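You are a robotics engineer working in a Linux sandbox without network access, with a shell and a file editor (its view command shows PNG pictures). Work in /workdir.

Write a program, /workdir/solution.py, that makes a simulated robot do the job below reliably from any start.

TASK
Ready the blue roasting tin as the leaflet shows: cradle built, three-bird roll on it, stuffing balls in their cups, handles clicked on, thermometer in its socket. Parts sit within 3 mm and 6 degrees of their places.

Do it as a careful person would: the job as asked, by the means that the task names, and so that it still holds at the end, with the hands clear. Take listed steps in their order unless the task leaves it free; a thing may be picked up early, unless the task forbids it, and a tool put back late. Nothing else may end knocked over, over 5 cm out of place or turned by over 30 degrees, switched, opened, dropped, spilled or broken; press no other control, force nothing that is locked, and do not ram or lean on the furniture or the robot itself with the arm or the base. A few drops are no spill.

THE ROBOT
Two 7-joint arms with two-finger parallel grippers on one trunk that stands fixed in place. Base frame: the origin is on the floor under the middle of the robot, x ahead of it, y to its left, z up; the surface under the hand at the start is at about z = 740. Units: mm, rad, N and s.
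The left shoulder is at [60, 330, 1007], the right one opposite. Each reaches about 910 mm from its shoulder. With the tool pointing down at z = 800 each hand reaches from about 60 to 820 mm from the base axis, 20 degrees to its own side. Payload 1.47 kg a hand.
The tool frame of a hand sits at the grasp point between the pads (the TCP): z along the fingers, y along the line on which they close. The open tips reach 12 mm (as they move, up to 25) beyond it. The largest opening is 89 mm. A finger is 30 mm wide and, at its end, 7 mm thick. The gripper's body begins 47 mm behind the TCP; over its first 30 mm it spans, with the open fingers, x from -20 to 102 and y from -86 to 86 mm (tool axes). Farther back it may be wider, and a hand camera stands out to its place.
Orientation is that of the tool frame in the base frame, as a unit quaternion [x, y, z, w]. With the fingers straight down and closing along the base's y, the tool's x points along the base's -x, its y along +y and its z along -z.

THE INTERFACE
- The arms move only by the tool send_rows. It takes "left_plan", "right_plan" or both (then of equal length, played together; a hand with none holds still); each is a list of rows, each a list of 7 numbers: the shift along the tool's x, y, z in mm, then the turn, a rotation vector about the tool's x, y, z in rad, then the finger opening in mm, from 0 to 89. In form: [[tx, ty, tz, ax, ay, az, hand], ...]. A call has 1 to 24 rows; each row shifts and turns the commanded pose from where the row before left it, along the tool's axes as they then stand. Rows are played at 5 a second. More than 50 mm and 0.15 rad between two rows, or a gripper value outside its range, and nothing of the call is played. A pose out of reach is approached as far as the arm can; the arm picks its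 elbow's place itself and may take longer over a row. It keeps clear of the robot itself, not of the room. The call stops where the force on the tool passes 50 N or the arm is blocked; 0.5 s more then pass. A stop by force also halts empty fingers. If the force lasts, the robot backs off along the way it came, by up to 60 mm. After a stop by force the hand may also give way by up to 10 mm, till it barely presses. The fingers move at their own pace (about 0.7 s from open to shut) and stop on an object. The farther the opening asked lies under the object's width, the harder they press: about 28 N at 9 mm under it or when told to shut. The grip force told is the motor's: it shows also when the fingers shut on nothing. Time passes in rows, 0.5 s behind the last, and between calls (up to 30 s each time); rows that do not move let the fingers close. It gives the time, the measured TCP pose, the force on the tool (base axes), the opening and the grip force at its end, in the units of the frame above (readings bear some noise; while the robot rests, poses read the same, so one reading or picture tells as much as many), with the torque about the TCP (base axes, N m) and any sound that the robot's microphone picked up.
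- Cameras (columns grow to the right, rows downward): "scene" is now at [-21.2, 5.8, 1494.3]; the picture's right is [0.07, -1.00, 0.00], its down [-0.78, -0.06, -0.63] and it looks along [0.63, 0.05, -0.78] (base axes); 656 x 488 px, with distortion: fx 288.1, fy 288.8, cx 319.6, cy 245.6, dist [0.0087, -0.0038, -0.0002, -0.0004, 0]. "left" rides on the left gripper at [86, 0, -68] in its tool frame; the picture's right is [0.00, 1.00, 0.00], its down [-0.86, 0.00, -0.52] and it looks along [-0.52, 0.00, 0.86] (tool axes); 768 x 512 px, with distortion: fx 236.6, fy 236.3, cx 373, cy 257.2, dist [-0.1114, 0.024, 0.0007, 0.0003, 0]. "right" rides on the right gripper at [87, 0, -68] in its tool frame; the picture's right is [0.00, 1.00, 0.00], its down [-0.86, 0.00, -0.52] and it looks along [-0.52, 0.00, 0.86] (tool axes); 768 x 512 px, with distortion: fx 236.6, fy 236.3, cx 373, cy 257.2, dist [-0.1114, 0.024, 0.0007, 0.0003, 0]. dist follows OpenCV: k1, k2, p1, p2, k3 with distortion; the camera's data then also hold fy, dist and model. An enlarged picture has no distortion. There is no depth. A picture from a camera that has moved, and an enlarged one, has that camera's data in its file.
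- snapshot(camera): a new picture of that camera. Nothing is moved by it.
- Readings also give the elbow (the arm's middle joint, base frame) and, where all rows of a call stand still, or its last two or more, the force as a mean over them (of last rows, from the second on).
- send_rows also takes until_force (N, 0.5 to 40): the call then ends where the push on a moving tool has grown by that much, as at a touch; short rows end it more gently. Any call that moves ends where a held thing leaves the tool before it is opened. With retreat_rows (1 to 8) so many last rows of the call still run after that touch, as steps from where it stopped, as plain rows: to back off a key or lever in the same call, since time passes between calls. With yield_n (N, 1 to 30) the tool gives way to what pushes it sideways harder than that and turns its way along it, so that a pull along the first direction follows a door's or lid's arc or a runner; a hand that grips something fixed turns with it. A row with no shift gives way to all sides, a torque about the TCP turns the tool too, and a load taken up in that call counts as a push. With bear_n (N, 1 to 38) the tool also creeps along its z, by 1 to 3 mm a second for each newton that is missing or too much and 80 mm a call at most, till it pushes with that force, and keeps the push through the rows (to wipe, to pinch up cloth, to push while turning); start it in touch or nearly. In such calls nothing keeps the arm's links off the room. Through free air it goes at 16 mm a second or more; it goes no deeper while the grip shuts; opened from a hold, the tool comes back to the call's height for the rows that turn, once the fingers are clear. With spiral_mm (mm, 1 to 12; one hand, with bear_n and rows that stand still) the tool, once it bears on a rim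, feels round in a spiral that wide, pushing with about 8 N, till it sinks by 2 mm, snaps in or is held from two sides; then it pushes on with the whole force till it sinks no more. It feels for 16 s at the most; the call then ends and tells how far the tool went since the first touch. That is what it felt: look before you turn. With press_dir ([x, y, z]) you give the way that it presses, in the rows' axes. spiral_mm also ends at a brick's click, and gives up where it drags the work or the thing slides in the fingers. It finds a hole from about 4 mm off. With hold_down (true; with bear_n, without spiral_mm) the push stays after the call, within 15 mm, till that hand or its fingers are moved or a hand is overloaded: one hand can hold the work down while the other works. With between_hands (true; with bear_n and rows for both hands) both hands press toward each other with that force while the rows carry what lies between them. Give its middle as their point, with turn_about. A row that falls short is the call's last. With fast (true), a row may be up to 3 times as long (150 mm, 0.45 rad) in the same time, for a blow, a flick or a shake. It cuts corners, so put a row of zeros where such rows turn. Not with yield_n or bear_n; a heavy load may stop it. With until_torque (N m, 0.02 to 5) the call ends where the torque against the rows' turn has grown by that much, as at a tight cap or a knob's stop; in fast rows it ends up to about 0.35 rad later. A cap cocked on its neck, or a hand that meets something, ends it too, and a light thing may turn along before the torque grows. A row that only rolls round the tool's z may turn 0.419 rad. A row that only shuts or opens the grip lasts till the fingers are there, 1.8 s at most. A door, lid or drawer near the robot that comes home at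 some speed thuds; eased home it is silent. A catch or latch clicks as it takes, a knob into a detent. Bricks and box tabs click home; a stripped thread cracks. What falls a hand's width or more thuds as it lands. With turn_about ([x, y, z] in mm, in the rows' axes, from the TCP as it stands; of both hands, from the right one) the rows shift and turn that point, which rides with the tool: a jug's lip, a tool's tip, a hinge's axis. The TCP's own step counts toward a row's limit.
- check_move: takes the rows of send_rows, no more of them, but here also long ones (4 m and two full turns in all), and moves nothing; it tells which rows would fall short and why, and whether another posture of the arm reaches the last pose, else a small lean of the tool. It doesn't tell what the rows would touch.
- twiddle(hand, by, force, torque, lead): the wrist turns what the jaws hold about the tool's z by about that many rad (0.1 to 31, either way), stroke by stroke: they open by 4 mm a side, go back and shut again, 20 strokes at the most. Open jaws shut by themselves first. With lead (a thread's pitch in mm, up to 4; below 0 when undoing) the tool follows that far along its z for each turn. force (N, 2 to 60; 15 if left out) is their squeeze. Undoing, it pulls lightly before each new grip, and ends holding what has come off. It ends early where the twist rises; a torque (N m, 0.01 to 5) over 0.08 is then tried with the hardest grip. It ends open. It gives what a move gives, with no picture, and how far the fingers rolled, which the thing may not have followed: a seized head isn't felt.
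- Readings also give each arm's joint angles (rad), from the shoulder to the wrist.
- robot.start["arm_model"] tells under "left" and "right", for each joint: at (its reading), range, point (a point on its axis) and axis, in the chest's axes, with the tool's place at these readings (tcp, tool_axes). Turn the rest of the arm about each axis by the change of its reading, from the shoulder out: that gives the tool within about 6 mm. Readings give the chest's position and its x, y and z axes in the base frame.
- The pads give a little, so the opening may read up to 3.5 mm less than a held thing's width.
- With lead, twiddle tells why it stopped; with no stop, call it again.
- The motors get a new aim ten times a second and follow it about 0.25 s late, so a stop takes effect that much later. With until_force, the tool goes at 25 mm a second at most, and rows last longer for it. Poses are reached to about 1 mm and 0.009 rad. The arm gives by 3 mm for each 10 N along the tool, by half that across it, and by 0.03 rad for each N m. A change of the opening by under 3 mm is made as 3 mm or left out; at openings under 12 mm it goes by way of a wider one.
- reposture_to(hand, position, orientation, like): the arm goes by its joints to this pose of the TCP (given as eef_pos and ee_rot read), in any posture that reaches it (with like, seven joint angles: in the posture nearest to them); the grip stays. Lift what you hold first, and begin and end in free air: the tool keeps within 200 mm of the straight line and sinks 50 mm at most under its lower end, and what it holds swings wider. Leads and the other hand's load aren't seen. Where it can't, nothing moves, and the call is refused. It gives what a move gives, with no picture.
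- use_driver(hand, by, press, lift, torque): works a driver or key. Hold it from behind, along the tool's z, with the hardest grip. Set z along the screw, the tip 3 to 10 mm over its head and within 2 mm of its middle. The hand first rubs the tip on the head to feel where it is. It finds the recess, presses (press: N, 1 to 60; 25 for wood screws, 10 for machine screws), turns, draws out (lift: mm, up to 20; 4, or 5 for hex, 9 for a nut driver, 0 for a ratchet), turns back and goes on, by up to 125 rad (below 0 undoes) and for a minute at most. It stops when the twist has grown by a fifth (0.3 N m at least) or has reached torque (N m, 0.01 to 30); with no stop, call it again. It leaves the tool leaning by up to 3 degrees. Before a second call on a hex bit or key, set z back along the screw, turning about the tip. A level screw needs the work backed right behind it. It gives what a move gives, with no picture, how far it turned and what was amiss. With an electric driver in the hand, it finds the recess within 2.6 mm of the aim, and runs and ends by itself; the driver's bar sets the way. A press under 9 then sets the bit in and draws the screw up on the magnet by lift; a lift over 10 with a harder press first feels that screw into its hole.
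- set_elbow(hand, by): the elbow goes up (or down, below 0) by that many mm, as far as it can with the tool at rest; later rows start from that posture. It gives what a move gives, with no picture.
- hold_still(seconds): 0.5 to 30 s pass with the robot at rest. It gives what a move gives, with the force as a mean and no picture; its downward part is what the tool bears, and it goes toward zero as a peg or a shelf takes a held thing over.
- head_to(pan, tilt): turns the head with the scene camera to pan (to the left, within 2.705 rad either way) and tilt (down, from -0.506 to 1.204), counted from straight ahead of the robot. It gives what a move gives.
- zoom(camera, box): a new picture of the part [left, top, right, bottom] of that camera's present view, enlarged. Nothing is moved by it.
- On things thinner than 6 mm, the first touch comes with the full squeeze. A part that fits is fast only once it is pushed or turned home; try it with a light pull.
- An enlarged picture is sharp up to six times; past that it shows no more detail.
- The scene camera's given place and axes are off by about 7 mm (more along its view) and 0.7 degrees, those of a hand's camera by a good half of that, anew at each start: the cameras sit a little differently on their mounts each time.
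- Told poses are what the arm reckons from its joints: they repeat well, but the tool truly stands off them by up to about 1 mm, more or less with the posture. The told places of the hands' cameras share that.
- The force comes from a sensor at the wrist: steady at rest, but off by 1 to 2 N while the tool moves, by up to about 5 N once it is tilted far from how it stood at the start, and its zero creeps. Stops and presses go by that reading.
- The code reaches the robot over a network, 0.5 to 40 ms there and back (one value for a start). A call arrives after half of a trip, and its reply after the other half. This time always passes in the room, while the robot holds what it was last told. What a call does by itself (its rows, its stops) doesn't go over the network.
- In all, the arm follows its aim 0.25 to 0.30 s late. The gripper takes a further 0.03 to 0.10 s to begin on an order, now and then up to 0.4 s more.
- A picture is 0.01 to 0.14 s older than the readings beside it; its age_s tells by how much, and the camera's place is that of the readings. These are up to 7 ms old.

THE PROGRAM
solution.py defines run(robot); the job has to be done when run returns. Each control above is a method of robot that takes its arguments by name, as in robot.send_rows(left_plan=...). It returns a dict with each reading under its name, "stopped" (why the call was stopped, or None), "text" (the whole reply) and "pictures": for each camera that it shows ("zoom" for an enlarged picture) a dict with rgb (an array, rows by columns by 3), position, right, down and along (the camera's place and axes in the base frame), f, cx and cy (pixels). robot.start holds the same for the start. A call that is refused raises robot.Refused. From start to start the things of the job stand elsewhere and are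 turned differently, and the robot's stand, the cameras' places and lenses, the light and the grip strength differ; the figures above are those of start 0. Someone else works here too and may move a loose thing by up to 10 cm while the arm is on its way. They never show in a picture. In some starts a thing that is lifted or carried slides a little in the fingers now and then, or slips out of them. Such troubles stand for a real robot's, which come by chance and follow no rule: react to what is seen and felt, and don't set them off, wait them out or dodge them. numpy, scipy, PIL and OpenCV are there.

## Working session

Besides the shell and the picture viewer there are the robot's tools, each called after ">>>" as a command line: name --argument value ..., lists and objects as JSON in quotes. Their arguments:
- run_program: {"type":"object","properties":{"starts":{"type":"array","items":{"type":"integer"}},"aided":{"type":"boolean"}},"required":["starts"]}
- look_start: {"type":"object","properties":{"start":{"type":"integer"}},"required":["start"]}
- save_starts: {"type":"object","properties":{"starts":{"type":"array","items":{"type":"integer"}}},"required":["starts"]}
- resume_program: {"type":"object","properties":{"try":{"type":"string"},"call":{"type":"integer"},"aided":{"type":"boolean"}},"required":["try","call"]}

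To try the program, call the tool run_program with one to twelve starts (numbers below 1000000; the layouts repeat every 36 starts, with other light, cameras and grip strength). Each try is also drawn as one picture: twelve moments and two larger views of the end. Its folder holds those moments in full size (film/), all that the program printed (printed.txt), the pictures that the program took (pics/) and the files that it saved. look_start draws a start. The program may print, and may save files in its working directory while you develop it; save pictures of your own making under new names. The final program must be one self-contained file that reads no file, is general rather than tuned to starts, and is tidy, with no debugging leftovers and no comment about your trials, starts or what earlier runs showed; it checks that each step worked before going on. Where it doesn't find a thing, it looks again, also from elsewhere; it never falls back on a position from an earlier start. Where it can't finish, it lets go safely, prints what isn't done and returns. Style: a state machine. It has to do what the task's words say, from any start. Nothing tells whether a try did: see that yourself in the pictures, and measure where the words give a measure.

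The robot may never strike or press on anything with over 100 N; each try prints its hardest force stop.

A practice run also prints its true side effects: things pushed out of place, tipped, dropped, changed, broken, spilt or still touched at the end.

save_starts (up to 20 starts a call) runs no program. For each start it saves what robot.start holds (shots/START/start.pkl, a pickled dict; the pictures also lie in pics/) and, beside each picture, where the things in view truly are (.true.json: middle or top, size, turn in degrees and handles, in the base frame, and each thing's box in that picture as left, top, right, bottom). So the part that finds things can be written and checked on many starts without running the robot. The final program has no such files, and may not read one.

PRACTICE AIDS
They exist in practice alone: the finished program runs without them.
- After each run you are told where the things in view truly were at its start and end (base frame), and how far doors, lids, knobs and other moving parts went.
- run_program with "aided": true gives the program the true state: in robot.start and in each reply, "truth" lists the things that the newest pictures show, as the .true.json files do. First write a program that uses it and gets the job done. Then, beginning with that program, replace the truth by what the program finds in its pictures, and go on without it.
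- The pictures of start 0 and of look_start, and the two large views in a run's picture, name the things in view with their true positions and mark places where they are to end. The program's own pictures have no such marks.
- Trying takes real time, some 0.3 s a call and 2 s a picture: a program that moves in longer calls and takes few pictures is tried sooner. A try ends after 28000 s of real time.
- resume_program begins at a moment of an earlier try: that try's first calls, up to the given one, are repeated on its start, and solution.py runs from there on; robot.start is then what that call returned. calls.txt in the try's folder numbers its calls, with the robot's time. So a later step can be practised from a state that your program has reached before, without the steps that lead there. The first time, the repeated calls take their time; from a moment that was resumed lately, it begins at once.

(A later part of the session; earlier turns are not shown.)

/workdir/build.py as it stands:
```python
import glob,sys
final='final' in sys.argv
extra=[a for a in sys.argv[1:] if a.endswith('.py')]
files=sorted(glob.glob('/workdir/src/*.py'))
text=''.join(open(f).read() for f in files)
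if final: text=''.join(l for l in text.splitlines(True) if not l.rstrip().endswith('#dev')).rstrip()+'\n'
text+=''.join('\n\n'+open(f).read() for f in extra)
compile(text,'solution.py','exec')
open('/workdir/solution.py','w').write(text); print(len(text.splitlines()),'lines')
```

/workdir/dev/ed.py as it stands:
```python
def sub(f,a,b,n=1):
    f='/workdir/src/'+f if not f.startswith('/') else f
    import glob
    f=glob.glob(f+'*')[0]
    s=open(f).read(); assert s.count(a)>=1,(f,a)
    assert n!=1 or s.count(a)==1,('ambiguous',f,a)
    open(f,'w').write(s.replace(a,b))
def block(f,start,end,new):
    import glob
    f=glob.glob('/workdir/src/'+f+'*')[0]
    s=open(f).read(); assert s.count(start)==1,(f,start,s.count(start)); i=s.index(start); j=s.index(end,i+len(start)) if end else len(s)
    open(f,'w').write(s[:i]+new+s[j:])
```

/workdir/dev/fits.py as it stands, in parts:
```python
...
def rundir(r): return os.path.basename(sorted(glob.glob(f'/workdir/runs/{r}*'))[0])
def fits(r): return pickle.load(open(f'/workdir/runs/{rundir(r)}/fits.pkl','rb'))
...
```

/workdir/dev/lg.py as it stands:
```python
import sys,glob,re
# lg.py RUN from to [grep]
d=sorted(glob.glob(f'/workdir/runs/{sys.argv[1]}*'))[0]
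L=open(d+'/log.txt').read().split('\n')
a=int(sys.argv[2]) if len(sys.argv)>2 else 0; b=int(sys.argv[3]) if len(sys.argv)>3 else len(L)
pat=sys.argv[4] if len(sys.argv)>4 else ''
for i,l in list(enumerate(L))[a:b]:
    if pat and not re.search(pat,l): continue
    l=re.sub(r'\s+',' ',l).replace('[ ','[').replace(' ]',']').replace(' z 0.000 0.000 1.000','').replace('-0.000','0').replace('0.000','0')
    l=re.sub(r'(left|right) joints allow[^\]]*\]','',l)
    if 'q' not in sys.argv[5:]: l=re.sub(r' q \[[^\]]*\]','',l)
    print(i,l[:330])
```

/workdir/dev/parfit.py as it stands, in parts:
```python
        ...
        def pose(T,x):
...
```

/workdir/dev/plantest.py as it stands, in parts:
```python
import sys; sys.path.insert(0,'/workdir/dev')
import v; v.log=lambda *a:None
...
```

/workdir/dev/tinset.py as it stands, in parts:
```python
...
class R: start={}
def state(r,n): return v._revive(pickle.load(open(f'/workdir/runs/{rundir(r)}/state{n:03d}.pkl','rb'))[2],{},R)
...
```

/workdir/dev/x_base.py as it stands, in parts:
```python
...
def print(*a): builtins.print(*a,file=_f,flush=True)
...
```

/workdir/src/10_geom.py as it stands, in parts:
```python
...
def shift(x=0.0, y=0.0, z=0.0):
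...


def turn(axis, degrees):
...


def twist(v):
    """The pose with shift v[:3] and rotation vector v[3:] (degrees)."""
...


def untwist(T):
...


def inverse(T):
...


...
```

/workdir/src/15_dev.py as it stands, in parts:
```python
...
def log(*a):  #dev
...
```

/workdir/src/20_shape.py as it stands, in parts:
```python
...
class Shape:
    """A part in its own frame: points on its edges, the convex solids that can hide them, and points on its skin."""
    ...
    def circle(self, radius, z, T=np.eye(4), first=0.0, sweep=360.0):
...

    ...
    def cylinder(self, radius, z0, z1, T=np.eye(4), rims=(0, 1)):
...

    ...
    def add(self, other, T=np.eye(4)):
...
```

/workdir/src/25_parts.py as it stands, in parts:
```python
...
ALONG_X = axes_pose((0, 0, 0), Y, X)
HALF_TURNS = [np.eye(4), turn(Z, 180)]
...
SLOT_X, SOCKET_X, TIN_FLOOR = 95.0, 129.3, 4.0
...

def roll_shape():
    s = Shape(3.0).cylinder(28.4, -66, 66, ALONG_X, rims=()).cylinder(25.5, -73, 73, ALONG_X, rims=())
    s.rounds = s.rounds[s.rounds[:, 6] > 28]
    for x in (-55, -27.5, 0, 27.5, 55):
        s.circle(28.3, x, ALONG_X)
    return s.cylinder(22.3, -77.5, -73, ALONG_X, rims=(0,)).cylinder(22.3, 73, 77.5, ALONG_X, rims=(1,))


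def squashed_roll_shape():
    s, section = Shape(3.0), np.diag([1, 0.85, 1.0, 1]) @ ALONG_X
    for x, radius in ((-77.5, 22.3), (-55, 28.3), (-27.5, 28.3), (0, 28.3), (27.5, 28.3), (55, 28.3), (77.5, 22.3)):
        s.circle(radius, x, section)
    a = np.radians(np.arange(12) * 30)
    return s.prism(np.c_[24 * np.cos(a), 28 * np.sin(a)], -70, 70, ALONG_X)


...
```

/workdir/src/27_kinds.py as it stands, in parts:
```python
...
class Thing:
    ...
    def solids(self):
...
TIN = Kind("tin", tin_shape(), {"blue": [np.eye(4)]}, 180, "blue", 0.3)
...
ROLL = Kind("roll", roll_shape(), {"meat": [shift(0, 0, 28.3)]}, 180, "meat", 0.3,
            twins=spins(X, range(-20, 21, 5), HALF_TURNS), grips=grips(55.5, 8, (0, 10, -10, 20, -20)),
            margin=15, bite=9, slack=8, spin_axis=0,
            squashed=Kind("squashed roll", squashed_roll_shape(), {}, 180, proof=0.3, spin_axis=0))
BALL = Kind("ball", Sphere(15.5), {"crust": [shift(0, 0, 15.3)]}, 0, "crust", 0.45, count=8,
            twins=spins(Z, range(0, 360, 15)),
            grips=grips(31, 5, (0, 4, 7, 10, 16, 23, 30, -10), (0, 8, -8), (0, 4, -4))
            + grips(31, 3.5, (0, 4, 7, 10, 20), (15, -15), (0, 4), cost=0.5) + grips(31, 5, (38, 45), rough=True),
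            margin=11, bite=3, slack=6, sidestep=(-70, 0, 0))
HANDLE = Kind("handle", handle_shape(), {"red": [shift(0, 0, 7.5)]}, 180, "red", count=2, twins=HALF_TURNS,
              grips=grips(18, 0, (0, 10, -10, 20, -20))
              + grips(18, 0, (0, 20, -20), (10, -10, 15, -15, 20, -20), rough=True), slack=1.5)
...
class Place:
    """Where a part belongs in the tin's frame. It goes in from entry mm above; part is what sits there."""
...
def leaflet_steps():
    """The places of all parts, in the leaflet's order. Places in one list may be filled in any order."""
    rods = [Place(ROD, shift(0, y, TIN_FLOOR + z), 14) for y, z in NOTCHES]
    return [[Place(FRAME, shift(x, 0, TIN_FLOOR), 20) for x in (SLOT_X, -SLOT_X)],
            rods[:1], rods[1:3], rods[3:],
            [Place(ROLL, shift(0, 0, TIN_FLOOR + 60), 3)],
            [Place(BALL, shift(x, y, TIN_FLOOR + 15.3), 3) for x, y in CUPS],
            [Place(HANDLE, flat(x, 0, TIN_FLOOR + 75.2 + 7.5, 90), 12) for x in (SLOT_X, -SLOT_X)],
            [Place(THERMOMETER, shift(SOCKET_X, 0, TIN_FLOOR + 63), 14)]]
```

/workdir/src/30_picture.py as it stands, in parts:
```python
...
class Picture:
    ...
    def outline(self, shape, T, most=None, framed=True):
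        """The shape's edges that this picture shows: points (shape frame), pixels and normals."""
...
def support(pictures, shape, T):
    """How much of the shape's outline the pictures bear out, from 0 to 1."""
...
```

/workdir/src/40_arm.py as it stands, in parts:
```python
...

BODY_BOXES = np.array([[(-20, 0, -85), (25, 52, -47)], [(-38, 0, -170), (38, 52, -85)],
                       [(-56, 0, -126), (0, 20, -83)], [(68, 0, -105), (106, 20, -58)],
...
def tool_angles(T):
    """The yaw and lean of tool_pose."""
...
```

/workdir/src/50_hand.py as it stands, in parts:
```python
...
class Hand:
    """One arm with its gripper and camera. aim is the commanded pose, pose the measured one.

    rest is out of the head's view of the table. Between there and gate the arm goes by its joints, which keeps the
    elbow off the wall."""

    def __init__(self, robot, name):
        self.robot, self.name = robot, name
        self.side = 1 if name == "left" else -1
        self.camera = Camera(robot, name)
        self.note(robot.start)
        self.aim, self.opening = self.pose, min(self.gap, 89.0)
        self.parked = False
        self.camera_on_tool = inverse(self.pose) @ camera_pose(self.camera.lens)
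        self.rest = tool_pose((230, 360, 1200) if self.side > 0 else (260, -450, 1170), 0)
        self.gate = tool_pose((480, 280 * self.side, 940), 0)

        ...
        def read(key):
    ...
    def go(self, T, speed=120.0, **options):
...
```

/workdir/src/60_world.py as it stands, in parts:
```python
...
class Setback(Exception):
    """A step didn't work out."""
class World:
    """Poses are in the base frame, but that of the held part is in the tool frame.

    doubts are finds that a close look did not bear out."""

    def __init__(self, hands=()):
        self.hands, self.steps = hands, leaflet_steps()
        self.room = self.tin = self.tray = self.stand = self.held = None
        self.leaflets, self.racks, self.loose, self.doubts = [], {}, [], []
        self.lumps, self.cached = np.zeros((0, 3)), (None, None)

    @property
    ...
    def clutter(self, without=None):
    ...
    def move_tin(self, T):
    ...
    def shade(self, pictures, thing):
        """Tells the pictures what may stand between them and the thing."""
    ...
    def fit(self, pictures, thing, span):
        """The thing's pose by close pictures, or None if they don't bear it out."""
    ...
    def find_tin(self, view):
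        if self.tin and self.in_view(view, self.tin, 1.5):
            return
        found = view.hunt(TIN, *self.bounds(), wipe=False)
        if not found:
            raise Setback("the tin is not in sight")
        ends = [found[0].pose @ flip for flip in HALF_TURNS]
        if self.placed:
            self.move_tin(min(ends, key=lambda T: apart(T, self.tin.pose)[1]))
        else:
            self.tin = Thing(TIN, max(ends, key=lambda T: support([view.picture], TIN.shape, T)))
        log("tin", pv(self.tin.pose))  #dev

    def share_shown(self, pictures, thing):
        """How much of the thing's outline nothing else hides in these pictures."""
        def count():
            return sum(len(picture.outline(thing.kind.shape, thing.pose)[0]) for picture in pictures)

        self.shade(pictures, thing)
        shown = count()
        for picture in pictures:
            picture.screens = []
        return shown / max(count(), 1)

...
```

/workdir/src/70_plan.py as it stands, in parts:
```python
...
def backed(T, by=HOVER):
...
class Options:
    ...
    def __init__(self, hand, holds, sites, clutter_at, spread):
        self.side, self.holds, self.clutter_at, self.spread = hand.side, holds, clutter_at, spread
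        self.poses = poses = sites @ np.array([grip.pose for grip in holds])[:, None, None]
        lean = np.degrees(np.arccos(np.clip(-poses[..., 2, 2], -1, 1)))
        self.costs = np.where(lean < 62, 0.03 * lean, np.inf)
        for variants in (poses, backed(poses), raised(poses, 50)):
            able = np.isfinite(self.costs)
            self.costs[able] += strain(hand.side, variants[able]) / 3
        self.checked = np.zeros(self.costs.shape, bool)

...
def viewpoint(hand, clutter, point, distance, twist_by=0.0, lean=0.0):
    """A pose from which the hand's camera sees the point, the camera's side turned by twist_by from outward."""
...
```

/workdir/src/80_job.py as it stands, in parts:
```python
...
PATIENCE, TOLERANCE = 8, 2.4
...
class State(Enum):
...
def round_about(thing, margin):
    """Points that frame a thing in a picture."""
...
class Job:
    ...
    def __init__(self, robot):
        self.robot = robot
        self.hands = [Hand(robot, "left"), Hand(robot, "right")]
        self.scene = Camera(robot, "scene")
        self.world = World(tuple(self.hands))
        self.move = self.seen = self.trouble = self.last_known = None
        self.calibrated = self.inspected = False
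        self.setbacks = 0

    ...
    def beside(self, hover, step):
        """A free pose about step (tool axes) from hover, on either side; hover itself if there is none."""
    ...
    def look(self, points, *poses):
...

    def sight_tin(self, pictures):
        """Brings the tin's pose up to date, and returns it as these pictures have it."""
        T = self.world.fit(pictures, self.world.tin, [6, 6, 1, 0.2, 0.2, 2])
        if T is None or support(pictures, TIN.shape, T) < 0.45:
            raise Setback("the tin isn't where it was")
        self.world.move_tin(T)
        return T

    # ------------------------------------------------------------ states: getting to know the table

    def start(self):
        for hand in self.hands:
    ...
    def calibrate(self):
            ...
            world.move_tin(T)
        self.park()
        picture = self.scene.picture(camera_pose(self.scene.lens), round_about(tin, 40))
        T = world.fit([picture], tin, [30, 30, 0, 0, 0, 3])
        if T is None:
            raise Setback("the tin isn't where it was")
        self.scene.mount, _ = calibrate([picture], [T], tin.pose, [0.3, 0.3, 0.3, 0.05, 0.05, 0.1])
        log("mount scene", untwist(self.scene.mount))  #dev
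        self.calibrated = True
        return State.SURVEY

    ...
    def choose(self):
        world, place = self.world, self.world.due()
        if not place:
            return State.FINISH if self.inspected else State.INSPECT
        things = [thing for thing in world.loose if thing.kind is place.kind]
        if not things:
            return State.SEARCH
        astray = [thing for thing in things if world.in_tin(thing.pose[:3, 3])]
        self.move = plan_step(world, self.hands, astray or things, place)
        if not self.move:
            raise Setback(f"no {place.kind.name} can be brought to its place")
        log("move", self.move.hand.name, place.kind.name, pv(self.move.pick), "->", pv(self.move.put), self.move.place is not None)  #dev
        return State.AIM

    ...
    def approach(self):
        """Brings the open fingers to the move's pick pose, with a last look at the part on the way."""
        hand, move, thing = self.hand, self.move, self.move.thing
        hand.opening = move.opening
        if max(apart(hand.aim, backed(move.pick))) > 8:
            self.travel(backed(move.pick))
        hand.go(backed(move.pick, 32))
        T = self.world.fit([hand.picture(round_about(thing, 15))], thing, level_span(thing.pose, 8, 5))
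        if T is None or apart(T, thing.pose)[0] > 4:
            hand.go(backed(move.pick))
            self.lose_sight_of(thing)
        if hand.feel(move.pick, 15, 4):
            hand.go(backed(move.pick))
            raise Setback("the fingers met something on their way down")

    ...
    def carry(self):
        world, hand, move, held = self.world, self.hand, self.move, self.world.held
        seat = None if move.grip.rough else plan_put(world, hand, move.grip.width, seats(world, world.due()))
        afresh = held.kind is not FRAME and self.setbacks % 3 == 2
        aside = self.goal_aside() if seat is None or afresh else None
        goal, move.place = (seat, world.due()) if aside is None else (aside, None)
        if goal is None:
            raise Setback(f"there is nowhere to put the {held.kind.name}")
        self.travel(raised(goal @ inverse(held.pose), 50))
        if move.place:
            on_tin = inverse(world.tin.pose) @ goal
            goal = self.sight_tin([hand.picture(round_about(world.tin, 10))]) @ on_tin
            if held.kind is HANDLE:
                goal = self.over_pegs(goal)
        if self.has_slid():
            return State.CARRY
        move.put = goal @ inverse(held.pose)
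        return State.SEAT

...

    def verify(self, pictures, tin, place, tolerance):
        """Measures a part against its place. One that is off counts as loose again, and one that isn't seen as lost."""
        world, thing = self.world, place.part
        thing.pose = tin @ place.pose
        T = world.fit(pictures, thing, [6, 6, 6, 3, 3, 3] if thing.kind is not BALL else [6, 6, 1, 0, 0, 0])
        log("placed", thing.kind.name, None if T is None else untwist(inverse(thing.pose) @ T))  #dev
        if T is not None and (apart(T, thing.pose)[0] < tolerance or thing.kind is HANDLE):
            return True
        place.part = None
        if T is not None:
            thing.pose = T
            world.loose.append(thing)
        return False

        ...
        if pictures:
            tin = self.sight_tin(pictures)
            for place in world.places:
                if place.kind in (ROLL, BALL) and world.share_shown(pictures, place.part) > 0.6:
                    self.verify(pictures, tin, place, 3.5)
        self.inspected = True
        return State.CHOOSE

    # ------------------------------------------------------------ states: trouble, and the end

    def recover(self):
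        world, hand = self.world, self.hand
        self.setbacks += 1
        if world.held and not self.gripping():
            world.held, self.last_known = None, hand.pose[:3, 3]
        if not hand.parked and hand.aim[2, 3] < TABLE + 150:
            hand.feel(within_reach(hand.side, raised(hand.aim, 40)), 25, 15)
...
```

```bash
cd /workdir && cat > /tmp/e.py <<'E'
import sys; sys.path.insert(0,'/workdir/dev')
from ed import *
block('25','def roll_shape():','def squashed_roll_shape','''def roll_shape():
    s = Shape(3.0).cylinder(28.9, -66, 66, ALONG_X, rims=()).cylinder(25.5, -73, 73, ALONG_X, rims=())
    s.rounds, s.solids[0, :, 3] = s.rounds[s.rounds[:, 6] > 28], s.solids[0, :, 3] - 1
    for x, side in itertools.product((-54.8, -27.4, 0, 27.4, 54.8), (0.9, -0.9)):
        s.circle(28.8, x + side, ALONG_X)
    return s.cylinder(23.8, -77.5, -73, ALONG_X, rims=(0,)).cylinder(23.8, 73, 77.5, ALONG_X, rims=(1,))


''')
sub('27','Place(ROLL, shift(0, 0, TIN_FLOOR + 60), 3)','Place(ROLL, shift(0, 0, TIN_FLOOR + 59.4), 3)')
sub('40','[[(-20, 0, -85), (25, 52, -47)]','[[(-26, 0, -85), (26, 52, -47)]')
sub('50','''        self.parked = False
''','''        self.parked, self.failures = False, []
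''')
sub('50','''    elbow off the wall."""''','''    elbow off the wall. failures are poses at which a grasp went wrong."""''')
sub('70','''        self.checked = np.zeros''','''        for T in hand.failures:
            self.costs += 6 * (np.abs(poses - T).max(-2) @ [25, 25, 25, 1] < 9)
        self.checked = np.zeros''')
sub('60','''        def count():
            return sum(len(picture.outline(thing.kind.shape, thing.pose)[0]) for picture in pictures)

        self.shade(pictures, thing)
        shown = count()
        for picture in pictures:
            picture.screens = []
        return shown / max(count(), 1)''','''        def count(framed):
            return sum(len(picture.outline(thing.kind.shape, thing.pose, framed=framed)[0]) for picture in pictures)

        self.shade(pictures, thing)
        shown = count(True)
        for picture in pictures:
            picture.screens = []
        return shown / max(count(False), 1)''')
sub('60','"""How much of the thing\'s outline nothing else hides in these pictures."""','"""How much of the thing\'s outline is in these pictures and not hidden by something else."""')
sub('60','''        self.lumps, self.cached = np.zeros((0, 3)), (None, None)''','''        self.lumps, self.cached, self.sightings = np.zeros((0, 3)), (None, None), 0''')
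sub('60','''    doubts are finds that a close look did not bear out."""''','''    doubts are finds that a close look did not bear out. sightings counts close looks at the tin where it now stands."""''')
sub('60','''        ends = [found[0].pose @ flip for flip in HALF_TURNS]
''','''        ends, self.sightings = [found[0].pose @ flip for flip in HALF_TURNS], 0
''')
block('80','    def sight_tin(self, pictures):','    # ----','''    def sight_tin(self, pictures):
        """Blends these pictures into what is known of the tin's pose. If it has moved, they alone count."""
        world = self.world
        T = world.fit(pictures, world.tin, [6, 6, 1, 0.2, 0.2, 2])
        if T is None or support(pictures, TIN.shape, T) < 0.45:
            raise Setback("the tin isn't where it was")
        change = untwist(inverse(world.tin.pose) @ T)
        world.sightings = 1 if np.linalg.norm(change[:2]) > 4 or abs(change[5]) > 1.2 else world.sightings + 1
        world.move_tin(world.tin.pose @ twist(change * max(1 / world.sightings, 0.3)))

''')
sub('80','''            goal = self.sight_tin([hand.picture(round_about(world.tin, 10))]) @ on_tin
''','''            self.sight_tin([hand.picture(round_about(world.tin, 10))])
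            goal = world.tin.pose @ on_tin
''')
sub('80','''        self.calibrated = True
''','''        self.calibrated, world.sightings = True, 1
''')
sub('80','''        self.calibrated = self.inspected = False
        self.setbacks = 0''','''        self.calibrated, self.inspections, self.setbacks = False, set(), 0''')
sub('80','''        if not place:
            return State.FINISH if self.inspected else State.INSPECT
''','''        stage = place and place.kind
        if stage in (HANDLE, None) and stage not in self.inspections:
            self.inspections.add(stage)
            return State.INSPECT
        if not place:
            return State.FINISH
''')
sub('80','''            hand.go(backed(move.pick))
            raise Setback("the fingers met something on their way down")''','''            hand.go(backed(move.pick))
            hand.failures.append(move.pick)
            raise Setback("the fingers met something on their way down")''')
sub('80','''            hand.go(backed(move.pick))
            raise Setback(f"the fingers missed''','''            hand.go(backed(move.pick))
            hand.failures.append(move.pick)
            raise Setback(f"the fingers missed''')
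block('80','    def verify(self','    # ------------------------------------------------------------ states: trouble','''    def verify(self, pictures, place, tolerance):
        """Measures a part against its place. One that is off counts as loose again, and one that isn't seen as lost."""
        world, thing = self.world, place.part
        T = world.fit(pictures, thing, [6, 6, 6, 3, 3, 3] if thing.kind is not BALL else [6, 6, 1, 0, 0, 0])
        log("placed", thing.kind.name, None if T is None else untwist(inverse(thing.pose) @ T))  #dev
        if T is not None:
            miss = np.linalg.norm((T - thing.pose)[:3, 3] * [1, 1, 0.6])
            if miss < tolerance or thing.kind is HANDLE:
                return True
            thing.pose = T
            world.loose.append(thing)
        place.part = None
        return False

    def check(self):
        hover, place = self.hand.aim, self.move.place
        pictures = self.look(round_about(self.world.tin, 10), hover, self.beside(hover, place.kind.sidestep))
        self.sight_tin(pictures)
        if not self.verify(pictures, place, TOLERANCE + 0.3 * self.setbacks):
            raise Setback(f"the {place.kind.name} doesn't sit right")
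        self.setbacks = 0
        return State.CHOOSE

    def inspect(self):
        """Another look at the food, which only lies in its places and could have been shifted by later steps."""
        world, hand = self.world, self.hand
        poses = (viewpoint(hand, world.clutter(), carry(world.tin.pose, (x, 0, 20)), 250) for x in (-50, 50))
        pictures = self.look(round_about(world.tin, 10), *(T for T in poses if T is not None))
        if pictures:
            self.sight_tin(pictures)
            for place in world.places:
                if place.kind in (ROLL, BALL) and world.share_shown(pictures, place.part) > 0.7:
                    self.verify(pictures, place, 3.5)
        return State.CHOOSE

''')
E
python3 /tmp/e.py && python3 build.py && python3 dev/plantest.py 0 5 8
```

```text
2127 lines
0 12 l l l l l l l r l r l l r r r r l l>rest l l>rest r
5 19 l l l l l l l r r r r l r r r r l>rest l l>drag l>rest l l>rest l
8 10 l l l l l l l r r r l l r r r r l l>rest l r
```

```bash
cd /workdir && sed -i 's/self.calibrated, self.inspections, self.setbacks = False, set(), 0/self.calibrated, self.inspections, self.setbacks = False, [], 0/; s/self.inspections.add(stage)/self.inspections.append(stage)/' src/80_job.py && python3 build.py
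```

```text
2127 lines
```

>>> run_program --starts '[1,3,5]'

```text
start 1: the program ran to its end; ended at 454 s after 320 calls; force stops 0; side effects: none; picture: runs/023_start1/film.png
truly, at the start (base frame, mm): blue roasting tin middle [434.0, 189.0, 758.0], turned -12.0 degrees; cradle frame middle [498.0, 417.0, 791.0], turned -82.0 degrees; cradle frame middle [504.0, 370.0, 791.0], turned -82.0 degrees; cradle rod middle [610.0, 471.0, 759.0], turned -96.0 degrees; cradle rod middle [642.0, 468.0, 759.0], turned -96.0 degrees; cradle rod middle [674.0, 465.0, 759.0], turned -96.0 degrees; cradle rod middle [706.0, 462.0, 759.0], turned -96.0 degrees; cradle rod middle [738.0, 459.0, 759.0], turned -96.0 degrees; three-bird roll middle [629.0, -140.0, 772.0], turned -90.0 degrees; stuffing ball middle [786.0, -183.0, 755.0], turned -148.0 degrees; stuffing ball middle [544.0, -127.0, 759.0], turned 73.0 degrees; stuffing ball middle [373.0, -216.0, 755.0], turned -140.0 degrees; stuffing ball middle [489.0, -175.0, 759.0], turned -142.0 degrees; stuffing ball middle [376.0, -47.0, 755.0], turned 86.0 degrees; stuffing ball middle [658.0, 39.0, 755.0], turned 41.0 degrees; stuffing ball middle [347.0, -139.0, 755.0], turned 57.0 degrees
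truly, at the end (base frame, mm): blue roasting tin middle [434.0, 189.0, 758.0], turned -11.0 degrees; cradle frame middle [341.0, 207.0, 787.0], turned 169.0 degrees; cradle frame middle [527.0, 170.0, 787.0], turned 169.0 degrees; cradle rod middle [434.0, 188.0, 770.0], turned 169.0 degrees; cradle rod middle [430.0, 168.0, 780.0], turned 168.0 degrees; cradle rod middle [439.0, 209.0, 780.0], turned 168.0 degrees; cradle rod middle [449.0, 175.0, 785.0], turned 177.0 degrees; cradle rod middle [425.0, 147.0, 786.0], turned 168.0 degrees; three-bird roll middle [629.0, -140.0, 772.0], turned -90.0 degrees; stuffing ball middle [786.0, -183.0, 755.0], turned -148.0 degrees; stuffing ball middle [544.0, -127.0, 759.0], turned 73.0 degrees; stuffing ball middle [373.0, -216.0, 755.0], turned -140.0 degrees; stuffing ball middle [489.0, -175.0, 759.0], turned -142.0 degrees; stuffing ball middle [376.0, -47.0, 755.0], turned 86.0 degrees; stuffing ball middle [658.0, 39.0, 755.0], turned 41.0 degrees; stuffing ball middle [347.0, -139.0, 755.0], turned 57.0 degrees
setback in CARRY the arm was stopped on its way
setback in LIFT the rod didn't come up
setback in CHOOSE no rod can be brought to its place
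setback in CHOOSE no rod can be brought to its place
setback in CHOOSE no rod can be brought to its place
setback in AIM the rod isn't where it was
setback in CHOOSE no rod can be brought to its place
setback in CHOOSE no rod can be brought to its place
setback in CHOOSE no rod can be brought to its place
setback in CHOOSE no rod can be brought to its place
setback in CHOOSE no rod can be brought to its place
Stopped because no rod can be brought to its place. Not in place: 1 x rod, 1 x roll, 8 x ball, 2 x handle, 1 x thermometer

start 3: the program ran to its end; ended at 1018 s after 679 calls; force stops 0; side effects: none; picture: runs/023_start3/film.png
truly, at the start (base frame, mm): blue roasting tin middle [519.0, 159.0, 758.0], turned 1.0 degrees; cradle frame middle [422.0, 404.0, 791.0], turned -70.0 degrees; cradle frame middle [438.0, 359.0, 791.0], turned -70.0 degrees; cradle rod middle [595.0, 500.0, 759.0], turned -95.0 degrees; cradle rod middle [627.0, 498.0, 759.0], turned -95.0 degrees; cradle rod middle [659.0, 495.0, 759.0], turned -95.0 degrees; cradle rod middle [691.0, 492.0, 759.0], turned -95.0 degrees; cradle rod middle [723.0, 490.0, 759.0], turned -95.0 degrees; three-bird roll middle [629.0, -140.0, 772.0], turned -90.0 degrees; stuffing ball middle [715.0, -37.0, 755.0], turned 151.0 degrees; stuffing ball middle [504.0, -198.0, 759.0], turned -146.0 degrees; stuffing ball middle [366.0, -83.0, 755.0], turned 26.0 degrees; stuffing ball middle [429.0, -112.0, 755.0], turned -11.0 degrees; stuffing ball middle [618.0, 12.0, 755.0], turned 107.0 degrees; stuffing ball middle [373.0, -9.0, 755.0], turned -86.0 degrees; stuffing ball middle [792.0, -113.0, 755.0], turned -23.0 degrees
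truly, at the end (base frame, mm): blue roasting tin middle [519.0, 159.0, 758.0], turned 1.0 degrees; cradle frame middle [614.0, 161.0, 787.0], turned -179.0 degrees; cradle frame middle [424.0, 157.0, 787.0], turned -179.0 degrees; cradle rod middle [518.0, 201.0, 786.0], turned 1.0 degrees; cradle rod middle [518.0, 117.0, 786.0], turned -179.0 degrees; cradle rod middle [517.0, 181.0, 780.0], turned -179.0 degrees; cradle rod middle [518.0, 159.0, 770.0], turned -179.0 degrees; cradle rod middle [517.0, 137.0, 780.0], turned -179.0 degrees; three-bird roll middle [517.0, 159.0, 803.0], turned 1.0 degrees; stuffing ball middle [485.0, 245.0, 759.0], turned -149.0 degrees; stuffing ball middle [553.0, 73.0, 759.0], turned 170.0 degrees; stuffing ball middle [486.0, 72.0, 759.0], turned -3.0 degrees; stuffing ball middle [549.0, 247.0, 759.0], turned 73.0 degrees; stuffing ball middle [619.0, 77.0, 759.0], turned 109.0 degrees; stuffing ball middle [615.0, 248.0, 759.0], turned 51.0 degrees; stuffing ball middle [420.0, 243.0, 759.0], turned -29.0 degrees
setback in CHECK the rod doesn't sit right
slid roll [ 1.4 -0.   0.1 -0.  -2.2  0. ]

start 5: the program ran to its end; ended at 1021 s after 657 calls; force stops 0; side effects: none; picture: runs/023_start5/film.png
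truly, at the start (base frame, mm): blue roasting tin middle [543.0, 64.0, 758.0], turned 90.0 degrees; cradle frame middle [503.0, 317.0, 791.0], turned -102.0 degrees; cradle frame middle [493.0, 270.0, 791.0], turned -102.0 degrees; cradle rod middle [607.0, 359.0, 759.0], turned -92.0 degrees; cradle rod middle [639.0, 358.0, 759.0], turned -92.0 degrees; cradle rod middle [671.0, 357.0, 759.0], turned -92.0 degrees; cradle rod middle [703.0, 355.0, 759.0], turned -92.0 degrees; cradle rod middle [735.0, 354.0, 759.0], turned -92.0 degrees; three-bird roll middle [633.0, -245.0, 772.0], turned -90.0 degrees; stuffing ball middle [336.0, -100.0, 755.0], turned -93.0 degrees; stuffing ball middle [342.0, -353.0, 755.0], turned -7.0 degrees; stuffing ball middle [515.0, -219.0, 759.0], turned -60.0 degrees; stuffing ball middle [474.0, -338.0, 759.0], turned 148.0 degrees; stuffing ball middle [383.0, -157.0, 755.0], turned 25.0 degrees; stuffing ball middle [310.0, -196.0, 755.0], turned 88.0 degrees; stuffing ball middle [773.0, -190.0, 755.0], turned 161.0 degrees
truly, at the end (base frame, mm): blue roasting tin middle [543.0, 64.0, 758.0], turned 90.0 degrees; cradle frame middle [544.0, 159.0, 787.0], turned -90.0 degrees; cradle frame middle [543.0, -31.0, 787.0], turned -90.0 degrees; cradle rod middle [502.0, 64.0, 786.0], turned 89.0 degrees; cradle rod middle [586.0, 65.0, 786.0], turned 90.0 degrees; cradle rod middle [545.0, 66.0, 770.0], turned 90.0 degrees; cradle rod middle [566.0, 65.0, 780.0], turned 90.0 degrees; cradle rod middle [522.0, 66.0, 780.0], turned 90.0 degrees; three-bird roll middle [544.0, 65.0, 803.0], turned -90.0 degrees; stuffing ball middle [629.0, 162.0, 759.0], turned -35.0 degrees; stuffing ball middle [458.0, 31.0, 759.0],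 turned 2.0 degrees; stuffing ball middle [629.0, 31.0, 759.0], turned -74.0 degrees; stuffing ball middle [456.0, 164.0, 759.0], turned -169.0 degrees; stuffing ball middle [629.0, -36.0, 759.0], turned -4.0 degrees; stuffing ball middle [457.0, -35.0, 759.0], turned 162.0 degrees; stuffing ball middle [457.0, 97.0, 759.0], turned 144.0 degrees
slid thermometer [-1.1  0.   0.4  0.   1.8 -0. ]
```

```bash
cd /workdir && ls runs/023_start3 | grep -v state; ls runs/023_start3/pics | sed 's/^[0-9]*//' | sort | uniq -c; grep -c leant runs/023*/log.txt; python3 dev/lg.py 023_start3 0 3000 'fit tin|mount|placed|^tin' | sed 's/ z [-0-9. ]*)/)/; s/moved \[[^]]*\]//' | cut -c1-110 | head -90
```

```text
calls.txt
film
film.png
fits.pkl
log.txt
pics
printed.txt
solution.py
      1 _left.json
      1 _left.png
      1 _right.json
      1 _right.png
      1 _scene.json
      1 _scene.png
    215 _zoom.json
    215 _zoom.png
runs/023_start1/log.txt:0
runs/023_start3/log.txt:0
runs/023_start5/log.txt:0
12 tin blue [0.81]
13 tin (526.3 148.9 740.0 yaw 0.7)
19  fit tin (519.0 166.0 734.6 yaw 1.2)  proof 0.78
23  fit tin (512.7 162.6 737.4 yaw 0.6)  proof 0.78
27  fit tin (523.3 158.3 737.6 yaw 0.6)  proof 0.76
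31  fit tin (520.6 164.7 737.6 yaw 0.7)  proof 0.82
32 mount left [4.62 0.94 -1.71 -0.01 0.29 -0.38] (517.3 159.1 739.4 yaw 1.1) [np.float64(0.8061333345316503), 
40  fit tin (518.4 161.8 745.2 yaw 1.0)  proof 0.86
44  fit tin (516.7 160.6 745.5 yaw 1.1)  proof 0.85
48  fit tin (520.8 159.5 744.8 yaw 0.9)  proof 0.84
52  fit tin (516.6 159.3 745.2 yaw 1.0)  proof 0.83
53 mount right [1.25 -0.37 5.69 0.23 -0.03 0.29] (518.5 159.5 739.7 yaw 0.7) [np.float64(0.8591802521384546), 
58  fit tin (525.8 149.3 740.0 yaw 0.7)  proof 0.78
59 mount scene [-6.12 3.63 5.17 0.05 -0.38 0.02]
134  fit tin (517.4 158.5 739.6 yaw 1.2)  proof 0.82
177  fit tin (517.5 158.7 739.6 yaw 1.1)  proof 0.83
179 placed frame [-0.11 -0.09 -0.78 -0.11 -0.09 0.31]
218  fit tin (517.5 159.3 739.4 yaw 1.1)  proof 0.84
253  fit tin (517.5 159.6 739.4 yaw 1.1)  proof 0.82
255 placed frame [-0.29 -0.29 -0.58 -0.07 -0.09 0.17]
299  fit tin (517.6 159.4 739.4 yaw 1.1)  proof 0.84
334  fit tin (517.6 159.4 739.0 yaw 1.1)  proof 0.83
336 placed rod [-0.26 0.26 -0.78 0. 0.98 0.53]
377  fit tin (517.5 159.3 739.1 yaw 1.1)  proof 0.84
412  fit tin (517.3 159.5 739.1 yaw 1.1)  proof 0.82
414 placed rod [-1.83 0.69 -0.61 -0. 0.53 0.56]
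455  fit tin (517.9 159.5 739.6 yaw 1.0)  proof 0.84
490  fit tin (517.5 159.6 739.1 yaw 1.1)  proof 0.84
492 placed rod [-0.51 -0.36 -0.18 -0. 0.44 0.54]
533  fit tin (517.4 159.3 739.4 yaw 1.1)  proof 0.81
568  fit tin (517.2 159.5 739.4 yaw 1.1)  proof 0.8
570 placed rod [-1.06 -0.62 0.15 0. 0.36 0.32]
616  fit tin (517.5 160.0 739.6 yaw 1.0)  proof 0.83
643  fit tin (517.8 159.7 739.5 yaw 1.0)  proof 0.82
645 placed rod [2.45 -0.18 2.1 -0. 1.07 0.43]
715  fit tin (517.7 159.6 739.4 yaw 1.0)  proof 0.81
750  fit tin (517.8 159.5 739.5 yaw 1.1)  proof 0.81
752 placed rod [0.58 -0.29 0.4 -0. 0.17 0.03]
796  fit tin (517.7 159.4 739.1 yaw 1.1)  proof 0.86
831  fit tin (517.5 159.6 739.2 yaw 1.1)  proof 0.84
833 placed roll [-1.95 0.18 -2.28 -0. 1.77 0.87]
863  fit tin (516.3 158.5 740.0 yaw 1.4)  proof 0.77
886  fit tin (517.1 158.0 740.2 yaw 1.0)  proof 0.76
888 placed ball [-1.13 0.81 0.12 0. 0. 0.]
920  fit tin (517.6 159.1 739.9 yaw 1.2)  proof 0.77
949  fit tin (518.0 159.0 740.0 yaw 1.2)  proof 0.8
951 placed ball [-1.84 0.57 -0.09 0. 0. 0.]
983  fit tin (517.1 158.3 739.8 yaw 1.1)  proof 0.78
1012  fit tin (516.9 158.4 740.0 yaw 1.2)  proof 0.81
1014 placed ball [0.18 -1.93 0.02 0. 0. 0.]
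1044  fit tin (516.7 159.0 739.8 yaw 1.2)  proof 0.8
1067  fit tin (516.5 160.0 739.9 yaw 1.2)  proof 0.79
1069 placed ball [-1.43 0.64 1.05 0. 0. 0.]
1101  fit tin (517.3 159.4 739.7 yaw 1.0)  proof 0.79
1122  fit tin (517.7 159.2 739.7 yaw 1.2)  proof 0.8
1124 placed ball [-1.9 0.3 -0.68 0. 0. 0.]
1158  fit tin (518.8 159.5 739.5 yaw 0.9)  proof 0.84
1187  fit tin (518.9 159.7 739.5 yaw 0.8)  proof 0.85
1189 placed ball [0.68 0.48 0.19 0. 0. 0.]
1221  fit tin (518.8 159.5 739.6 yaw 0.8)  proof 0.82
1248  fit tin (518.4 159.2 739.7 yaw 0.8)  proof 0.82
1250 placed ball [1.86 -0.22 0. 0. 0. 0.]
1284  fit tin (518.9 159.1 739.6 yaw 0.7)  proof 0.74
1309  fit tin (518.8 159.0 739.9 yaw 0.6)  proof 0.7
1311 placed ball [1.58 -0.37 0.6 0. 0. 0.]
1322  fit tin (518.8 159.8 739.7 yaw 0.7)  proof 0.82
1324 placed roll [-1.13 0.31 -0.46 -0. 0.47 0.22]
1326 placed ball [0.71 1.23 0.18 0. 0. 0.]
1328 placed ball [1.11 0.58 -0.37 0. 0. 0.]
1330 placed ball [0.53 -2.97 0.62 0. 0. 0.]
1332 placed ball [-2.55 1.62 0.45 0. 0. 0.]
1334 placed ball [-1.99 1.73 -0.16 0. 0. 0.]
1443  fit tin (517.6 158.9 739.9 yaw 1.1)  proof 0.84
1502  fit tin (517.3 158.9 739.4 yaw 1.1)  proof 0.85
1504 placed handle [0.34 0.66 0.4 -0.01 0.37 0.4]
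1655  fit tin (517.5 159.8 738.9 yaw 1.0)  proof 0.81
1712  fit tin (517.3 159.8 739.0 yaw 1.1)  proof 0.79
1714 placed handle [-0.7 0.76 0.27 0.27 0.26 0.54]
1827  fit tin (517.0 161.5 739.5 yaw -0.2)  proof 0.86
1867  fit tin (518.7 159.5 739.3 yaw 0.7)  proof 0.9
1869 placed thermometer [0.09 -0.06 -0.12 -0.43 0.37 0.]
1880  fit tin (518.5 159.7 739.6 yaw 0.7)  proof 0.81
1882 placed roll [-0.49 -0.22 -0.46 -0. 0.46 0.38]
1884 placed ball [1.24 -0.07 0.15 0. 0. 0.]
1886 placed ball [1.18 0.52 0.36 0. 0. 0.]
1888 placed ball [1.34 0.11 -0.01 0. 0. 0.]
1890 placed ball [1.12 -3. 0.77 0. 0. 0.]
1892 placed ball [-2.3 1.18 0.53 0. 0. 0.]
1894 placed ball [-1.91 1.05 -0.22 0. 0. 0.]
```

```bash
cd /workdir && cat > dev/errs.py <<'E'
import sys; sys.path.insert(0,'/workdir/dev')
from tinset import *
def errs(r):
    L=open(f'/workdir/runs/{rundir(r)}/log.txt').read().split('\n'); F=fits(r); k=-1; st=''; rel=None; out=[]
    for l in L:
        if l.startswith('== '): st=l[3:]
        if l.startswith('checkpoint') and st=='RELEASE': rel=int(l.split()[1])
        if l.startswith('  fit '): k+=1
        if l.startswith('placed') and st=='CHECK' and k<len(F):
            job=state(r,rel); h=job.hands[0]; w=job.world; T=F[k][3]; tin=F[k-1][3]
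            pred=h.pose@w.held.pose; nom=w.tin.pose@job.move.place.pose; nom2=tin@job.move.place.pose
            yaw=tool_angles(h.pose)[0]; R=turn(Z,yaw)[:3,:3].T
            out.append((h.name[0],w.held.kind.name,yaw,np.linalg.norm(tool_angles(h.pose)[1]),R@(pred-nom)[:3,3],R@(T-pred)[:3,3],R@(nom-nom2)[:3,3],R@(T-nom2)[:3,3]))
    return out
if __name__=='__main__':
  for r in sys.argv[1:]:
    print(r)
    for h,n,yaw,lean,a,b,c,d in errs(r):
        if n in('frame','handle'): continue
        print(' %s %-5s y%4.0f l%2.0f exec %4.1f %4.1f %4.1f | after %4.1f %4.1f %4.1f | tin %4.1f %4.1f | total %4.1f %4.1f'%(h,n[:5],yaw,lean,*a,*b,*c[:2],*d[:2]))
E
python3 dev/errs.py 023_start3 023_start5
```

```text
023_start3
 l rod   y   1 l 0 exec  0.7 -0.2  0.8 | after -1.0  0.5 -1.6 | tin  0.0 -0.2 | total -0.2  0.1
 l rod   y   1 l 0 exec  0.0  0.2 -0.6 | after -1.9  0.6 -0.0 | tin  0.2 -0.3 | total -1.7  0.5
 l rod   y   1 l 0 exec  0.4 -0.4  0.3 | after -0.9  0.1 -0.5 | tin  0.0 -0.2 | total -0.5 -0.5
 l rod   y   1 l 0 exec  0.3 -0.2  0.3 | after -1.5 -0.4 -0.1 | tin  0.3 -0.2 | total -0.9 -0.8
 l rod   y   2 l11 exec  1.1 -0.4  0.2 | after  1.4  0.2  1.9 | tin -0.5 -0.0 | total  2.1 -0.2
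 l rod   y   1 l 0 exec  0.5 -0.5 -0.1 | after  0.1  0.1  0.5 | tin -0.3  0.2 | total  0.3 -0.1
 l roll  y   1 l 2 exec  0.4  0.2  1.2 | after -2.4  0.0 -3.5 | tin  0.0 -0.1 | total -2.0  0.1
 l ball  y -88 l 0 exec -0.8  0.6  0.1 | after  0.4 -1.8  0.1 | tin -1.5  0.3 | total -1.9 -0.9
 l ball  y  92 l 0 exec  0.2  0.1  1.0 | after  0.5  1.5 -1.1 | tin -0.2  0.6 | total  0.4  2.3
 l ball  y -88 l 0 exec  0.9  0.6 -0.9 | after  1.1 -0.6  0.9 | tin -0.3  0.5 | total  1.7  0.5
 l ball  y -89 l 0 exec  0.1  0.3  2.1 | after -1.1 -1.9 -1.1 | tin  1.3  0.5 | total  0.2 -1.1
 l ball  y  84 l 0 exec -0.3  0.4  0.7 | after  0.4  1.4 -1.4 | tin -0.1  0.6 | total -0.0  2.4
 r ball  y  91 l 4 exec  0.3 -0.2  0.3 | after  0.4 -0.8 -0.1 | tin -0.9  0.8 | total -0.1 -0.1
 r ball  y  91 l 7 exec -0.2 -0.6  1.0 | after -0.1 -1.3 -1.0 | tin  0.2  0.3 | total -0.1 -1.6
 r ball  y  99 l15 exec -0.2 -1.1  0.0 | after -0.4 -0.6  0.6 | tin  0.0  0.6 | total -0.6 -1.1
 r therm y   1 l42 exec -1.1 -0.3 16.6 | after  1.5  0.0 -16.7 | tin -1.2  0.6 | total -0.8  0.3
023_start5
 l rod   y -90 l 0 exec -0.5  0.3  1.2 | after -0.3  1.6 -0.0 | tin -0.0 -0.2 | total -0.9  1.7
 l rod   y -90 l 0 exec  0.2 -0.0 -0.1 | after -0.4  1.4  1.2 | tin -0.1  0.1 | total -0.2  1.4
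 l rod   y -90 l 0 exec -0.1 -0.1  1.4 | after -0.7  1.5 -0.8 | tin  0.2  0.0 | total -0.6  1.3
 l rod   y -90 l 0 exec  0.1  0.2  0.3 | after  0.1  1.7  0.4 | tin -0.2 -0.1 | total  0.0  1.8
 l rod   y -90 l 0 exec  0.7  0.0 -0.0 | after -0.3  1.4  0.9 | tin  0.6 -0.0 | total  1.0  1.4
 r roll  y  90 l 0 exec -0.0  0.7 -1.8 | after  1.8 -0.6  3.3 | tin  1.2 -0.9 | total  3.0 -0.8
 r ball  y   0 l 0 exec  0.5 -0.0  0.1 | after -0.3 -0.0 -0.2 | tin  0.7  0.9 | total  0.8  0.8
 r ball  y   0 l 0 exec  0.0 -0.3  1.9 | after -0.3 -0.8 -1.5 | tin  1.7 -0.1 | total  1.4 -1.2
 r ball  y   0 l 4 exec  0.8  0.3  1.2 | after -1.3 -1.4 -0.8 | tin -0.5  0.2 | total -1.1 -0.9
 l ball  y  -0 l 0 exec -0.5  0.2  1.4 | after  0.3  1.2 -1.2 | tin -0.1 -0.8 | total -0.4  0.6
 r ball  y   8 l 0 exec -0.0  0.4  1.7 | after -0.2 -0.2 -1.0 | tin -0.1 -0.8 | total -0.3 -0.6
 r ball  y  -0 l 4 exec  0.8  0.1  1.5 | after -1.4 -1.5 -0.9 | tin  0.4 -0.2 | total -0.2 -1.5
 r ball  y  -0 l 7 exec -0.3  0.3  1.7 | after -0.2 -0.9 -0.9 | tin -0.1 -0.3 | total -0.6 -0.8
 r ball  y  -0 l 0 exec -0.7  0.6  1.9 | after -1.4 -0.6 -0.9 | tin -0.2 -0.1 | total -2.3 -0.1
 l therm y -91 l36 exec  0.7 -0.8  0.9 | after -0.9  2.5 -0.1 | tin -0.2 -0.8 | total -0.4  0.9
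```

```bash
cd /workdir && n=$(grep -n -m1 SETBACK runs/023_start1/log.txt | cut -d: -f1); python3 dev/lg.py 023_start1 $((n-38)) $((n+100)) '^move|^==|fit rod| l t | r t |SETBACK|zoom|found|play' q | cut -c1-330 | grep -v '^[0-9]* *zoom [0-9]* .*xx' | head -75
```

```text
482 == CHOOSE
484 move left rod (705.4 464.2 780.2 yaw 84.5 z 0 0 -1.000) -> (425.5 147.4 806.7 yaw -11.4 z 0 0 -1.000) True
485 == AIM
486 play 17 {}
487  l t 281.5 [749.1 460.1 849.9] e [0.1 -1.1 0.3 0.25 0.07 -0.22] F [-0.1 0.4 -0.2] M [-0.05 0.01 0.] gap 16.0 0.0 q [-0.077 1.019 -0.244 0.846 0.213 1.299 1.215] 
488  zoom 65 [10, 13, 567, 384]
489 play 6 {}
490  l t 283.3 [704.8 464.2 850.2] e [-0.06 -0.59 -0. 0.25 0.07 -0.22] F [0.2 0.2 0.] M [-0.02 0.04 -0.01] gap 16.0 0.2 q [-0.031 0.789 -0.265 1.257 0.204 1.124 1.169] 
491  zoom 66 [110, 13, 666, 384]
492  fit rod (705.6 462.3 760.7 yaw 84.8 z 0 0 1.000) moved [-1.88 -0.36 1.16 0. -0. 0.24] proof 0.6
493 == GRASP
494 play 6 {}
495  l t 285.5 [705. 462. 813.5] e [-0.34 -0.54 -0.14 0.25 0.07 0.02] F [-0.4 0.7 -0.3] M [-0.1 -0.05 -0.01] gap 16.0 0.0 q [-0.030 0.833 -0.257 1.288 0.215 1.049 1.164] 
496  zoom 67 [80, 0, 701, 413]
497  fit rod (705.3 462.1 760.7 yaw 84.7 z 0 0 1.000) moved [-0.24 0.26 0. -0. -0. -0.06] proof 0.66
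498 play 11 {'until_force': 4}
499  l t 288.4 [704.8 462.5 781.2] e [0.14 -0.79 0.16 0.25 0.07 0.02] F [-0.1 0.4 -0.3] M [-0.05 0.01 0.] gap 16.0 0.1 q [-0.033 0.880 -0.248 1.304 0.225 0.990 1.159] 
500 play 1 {}
501  l t 289.3 [704.9 462.5 781.4] e [0.15 -0.69 -0.04 0.25 0.07 0.02] F [-0.2 0.5 0.1] M [-0.06 -0.02 -0.02] gap 6.8 25.8 q [-0.033 0.880 -0.248 1.304 0.225 0.990 1.159] 
503  zoom 68 [59, 0, 730, 447]
504  fit rod (705.5 462.2 760.5 yaw 84.7 z -0.002 -0.001 1.000) moved [1.24 0.72 -0.26 0. 0.03 0.09] proof 0.55
506 == LIFT
507 play 6 {}
508  l t 291.2 [705. 462.4 831.6] e [0.06 -0.58 -0.24 0.25 0.07 0.02] F [-0.7 0.2 -0.6] M [-0.03 -0.09 -0.01] gap 6.8 25.7 q [-0.028 0.810 -0.260 1.276 0.209 1.086 1.168] 
509  zoom 69 [59, 0, 730, 447]
510  fit rod (705.3 462.4 810.2 yaw 84.8 z 0 0.017 1.000) moved [0.4 -0. -0.27 0. 1.02 -0.] proof 0.5
512  fit rod (705.6 465.3 810.8 yaw 84.8 z 0.009 0.115 0.993) moved [3.29 -0. 0.26 0. 6.69 -0.] proof 0.49
515 == CARRY
517 play 24 {}
518  l t 297.0 [429.3 151.1 875.3] e [-0.18 0.63 -0.3 -0.02 -0.21 -0.17] F [-0.2 0.2 0.] M [-0.04 -0.02 -0.01] gap 0.0 19.8 q [0.349 -0.065 0.103 2.398 0.005 0.810 0.276] stopped in row 24 (left hand): the held thing left the tool; the commanded pose is now the 
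519 SETBACK the arm was stopped on its way
520 == RECOVER
522 play 9 {'until_force': 15}
523  l t 299.4 [429. 151. 914.6] e [-0.45 0.79 0.4 -0.02 -0.21 -0.29] F [-0.3 0.6 0.1] M [-0.08 -0.01 -0.01] gap 0.0 20.5 q [0.347 -0.131 0.103 2.342 0.014 0.932 0.271] 
524 == SURVEY
525 play 8 {}
526  l t 301.6 [479.4 279.6 939.5] e [-0.6 0.4 0.5 -0.11 -0.11 0.11] F [-0.1 0.5 -0.1] M [-0.07 0. -0.01] gap 0.0 20.5 q [0.188 -0.124 -0.068 2.260 -0.007 1.007 0.124] 
527  l t 303.5 [229.5 360.5 1200.4] e [-250.5 -80.5 -260.4 0.11 0.34 -0.11] F [0. -0.1 0.] M [0.02 0.02 -0.01] gap 0.0 20.6 q [-0.162 -0.860 -0.005 2.016 -0.005 1.979 -0.168] 
528  zoom 70 [380, 239, 633, 427]
529  zoom 71 [209, 219, 437, 389]
530  zoom 72 [69, 199, 280, 356]
531  zoom 73 [403, 147, 566, 269]
532  zoom 74 [271, 134, 422, 247]
533  zoom 75 [149, 116, 307, 234]
551  found rod (556.4 375.6 759.5 yaw 9.7)
552 == CHOOSE
554 move left rod (737.2 461.1 780.2 yaw 84.5 z 0 0 -1.000) -> (425.5 147.4 806.7 yaw -11.4 z 0 0 -1.000) True
555 == AIM
556  l t 308.2 [479.9 280. 940.1] e [249.9 80. 259.9 0.11 -0.23 -0.] F [0.2 0.3 0.2] M [-0.05 0.05 -0.01] gap 0.0 20.8 q [0.094 -0.122 0.024 2.255 0.002 1.012 0.117] 
557 play 15 {}
558  l t 311.8 [692.6 465.3 849.7] e [-0.13 0.17 0.5 -0.16 0.01 -0.22] F [0.1 0.3 -0.3] M [-0.04 0.02 -0.01] gap 14.8 0.0 q [-0.063 0.730 -0.211 1.351 0.161 1.075 1.180] 
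559  zoom 76 [197, 13, 754, 384]
560 play 6 {}
561  l t 313.6 [737.3 460.6 849.9] e [-0.53 0.11 0.3 -0.16 0.01 -0.06] F [-0.2 0.4 -0.2] M [-0.06 -0.01 -0.01] gap 14.8 0.0 q [-0.087 0.929 -0.195 1.004 0.168 1.220 1.215] 
562  zoom 77 [105, 11, 664, 383]
563  fit rod (737.5 459.3 759.9 yaw 84.6 z 0.001 0.006 1.000) moved [-1.77 -0.42 0.42 0. 0.34 0.05] proof 0.62
564 == GRASP
565 play 6 {}
566  l t 315.8 [738.2 459.7 811.9] e [0.12 0.67 0.71 -0.16 0.35 -0.01] F [-0.2 0.6 0.2] M [-0.08 -0.01 0.] gap 14.8 0.1 q [-0.084 0.970 -0.192 1.040 0.175 1.143 1.211] 
567  zoom 78 [76, 2, 696, 415]
568  fit rod (737.4 459.4 759.9 yaw 84.7 z 0.001 0.006 1.000) moved [0.05 0.06 0. 0. 0. 0.11] proof 0.63
569 play 11 {'until_force': 4}
570  l t 318.7 [737.7 459.4 780.] e [-0.04 0.2 0.62 -0.08 0.26 -0.01] F [0. 0.5 0.] M [-0.07 0.01 0.] gap 14.8 0.0 q [-0.084 1.011 -0.187 1.061 0.182 1.082 1.208] 
571 play 1 {}
572  l t 319.7 [737.7 459.7 780.1] e [0.26 0.17 0.51 -0.26 -0.05 -0.01] F [0. 0.8 0.] M [-0.04 0.04 0.] gap 6.8 25.4 q [-0.089 1.011 -0.183 1.061 0.185 1.084 1.203] 
574  zoom 79 [60, 0, 731, 447]
575  fit rod (738.2 459.6 760.1 yaw 84.7 z -0.001 0.004 1.000) moved [1.62 0.61 0.11 0. -0.08 0.14] proof 0.49
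577 == LIFT
578 play 6 {}
579  l t 321.6 [737.8 459.6 830.8] e [0.17 0.28 -0.19 -0.03 -0.31 -0.01] F [0.2 0.4 -0.2] M [-0.04 0.04 -0.01] gap 0.0 20.8 q [-0.091 0.955 -0.190 1.011 0.178 1.194 1.210] stopped in row 6 (left hand): the held thing left the tool; the commanded pose is now the 
580 SETBACK the rod didn't come up
581 == RECOVER
583 play 9 {'until_force': 15}
584  l t 324.0 [737.8 460.3 870.2] e [0.87 0.22 0.41 -0.03 -0.31 -0.01] F [0.2 0.4 0.] M [-0.04 0.05 -0.01] gap 0.0 21.1 q [-0.096 0.925 -0.194 0.948 0.171 1.283 1.215] 
585 == SURVEY
```

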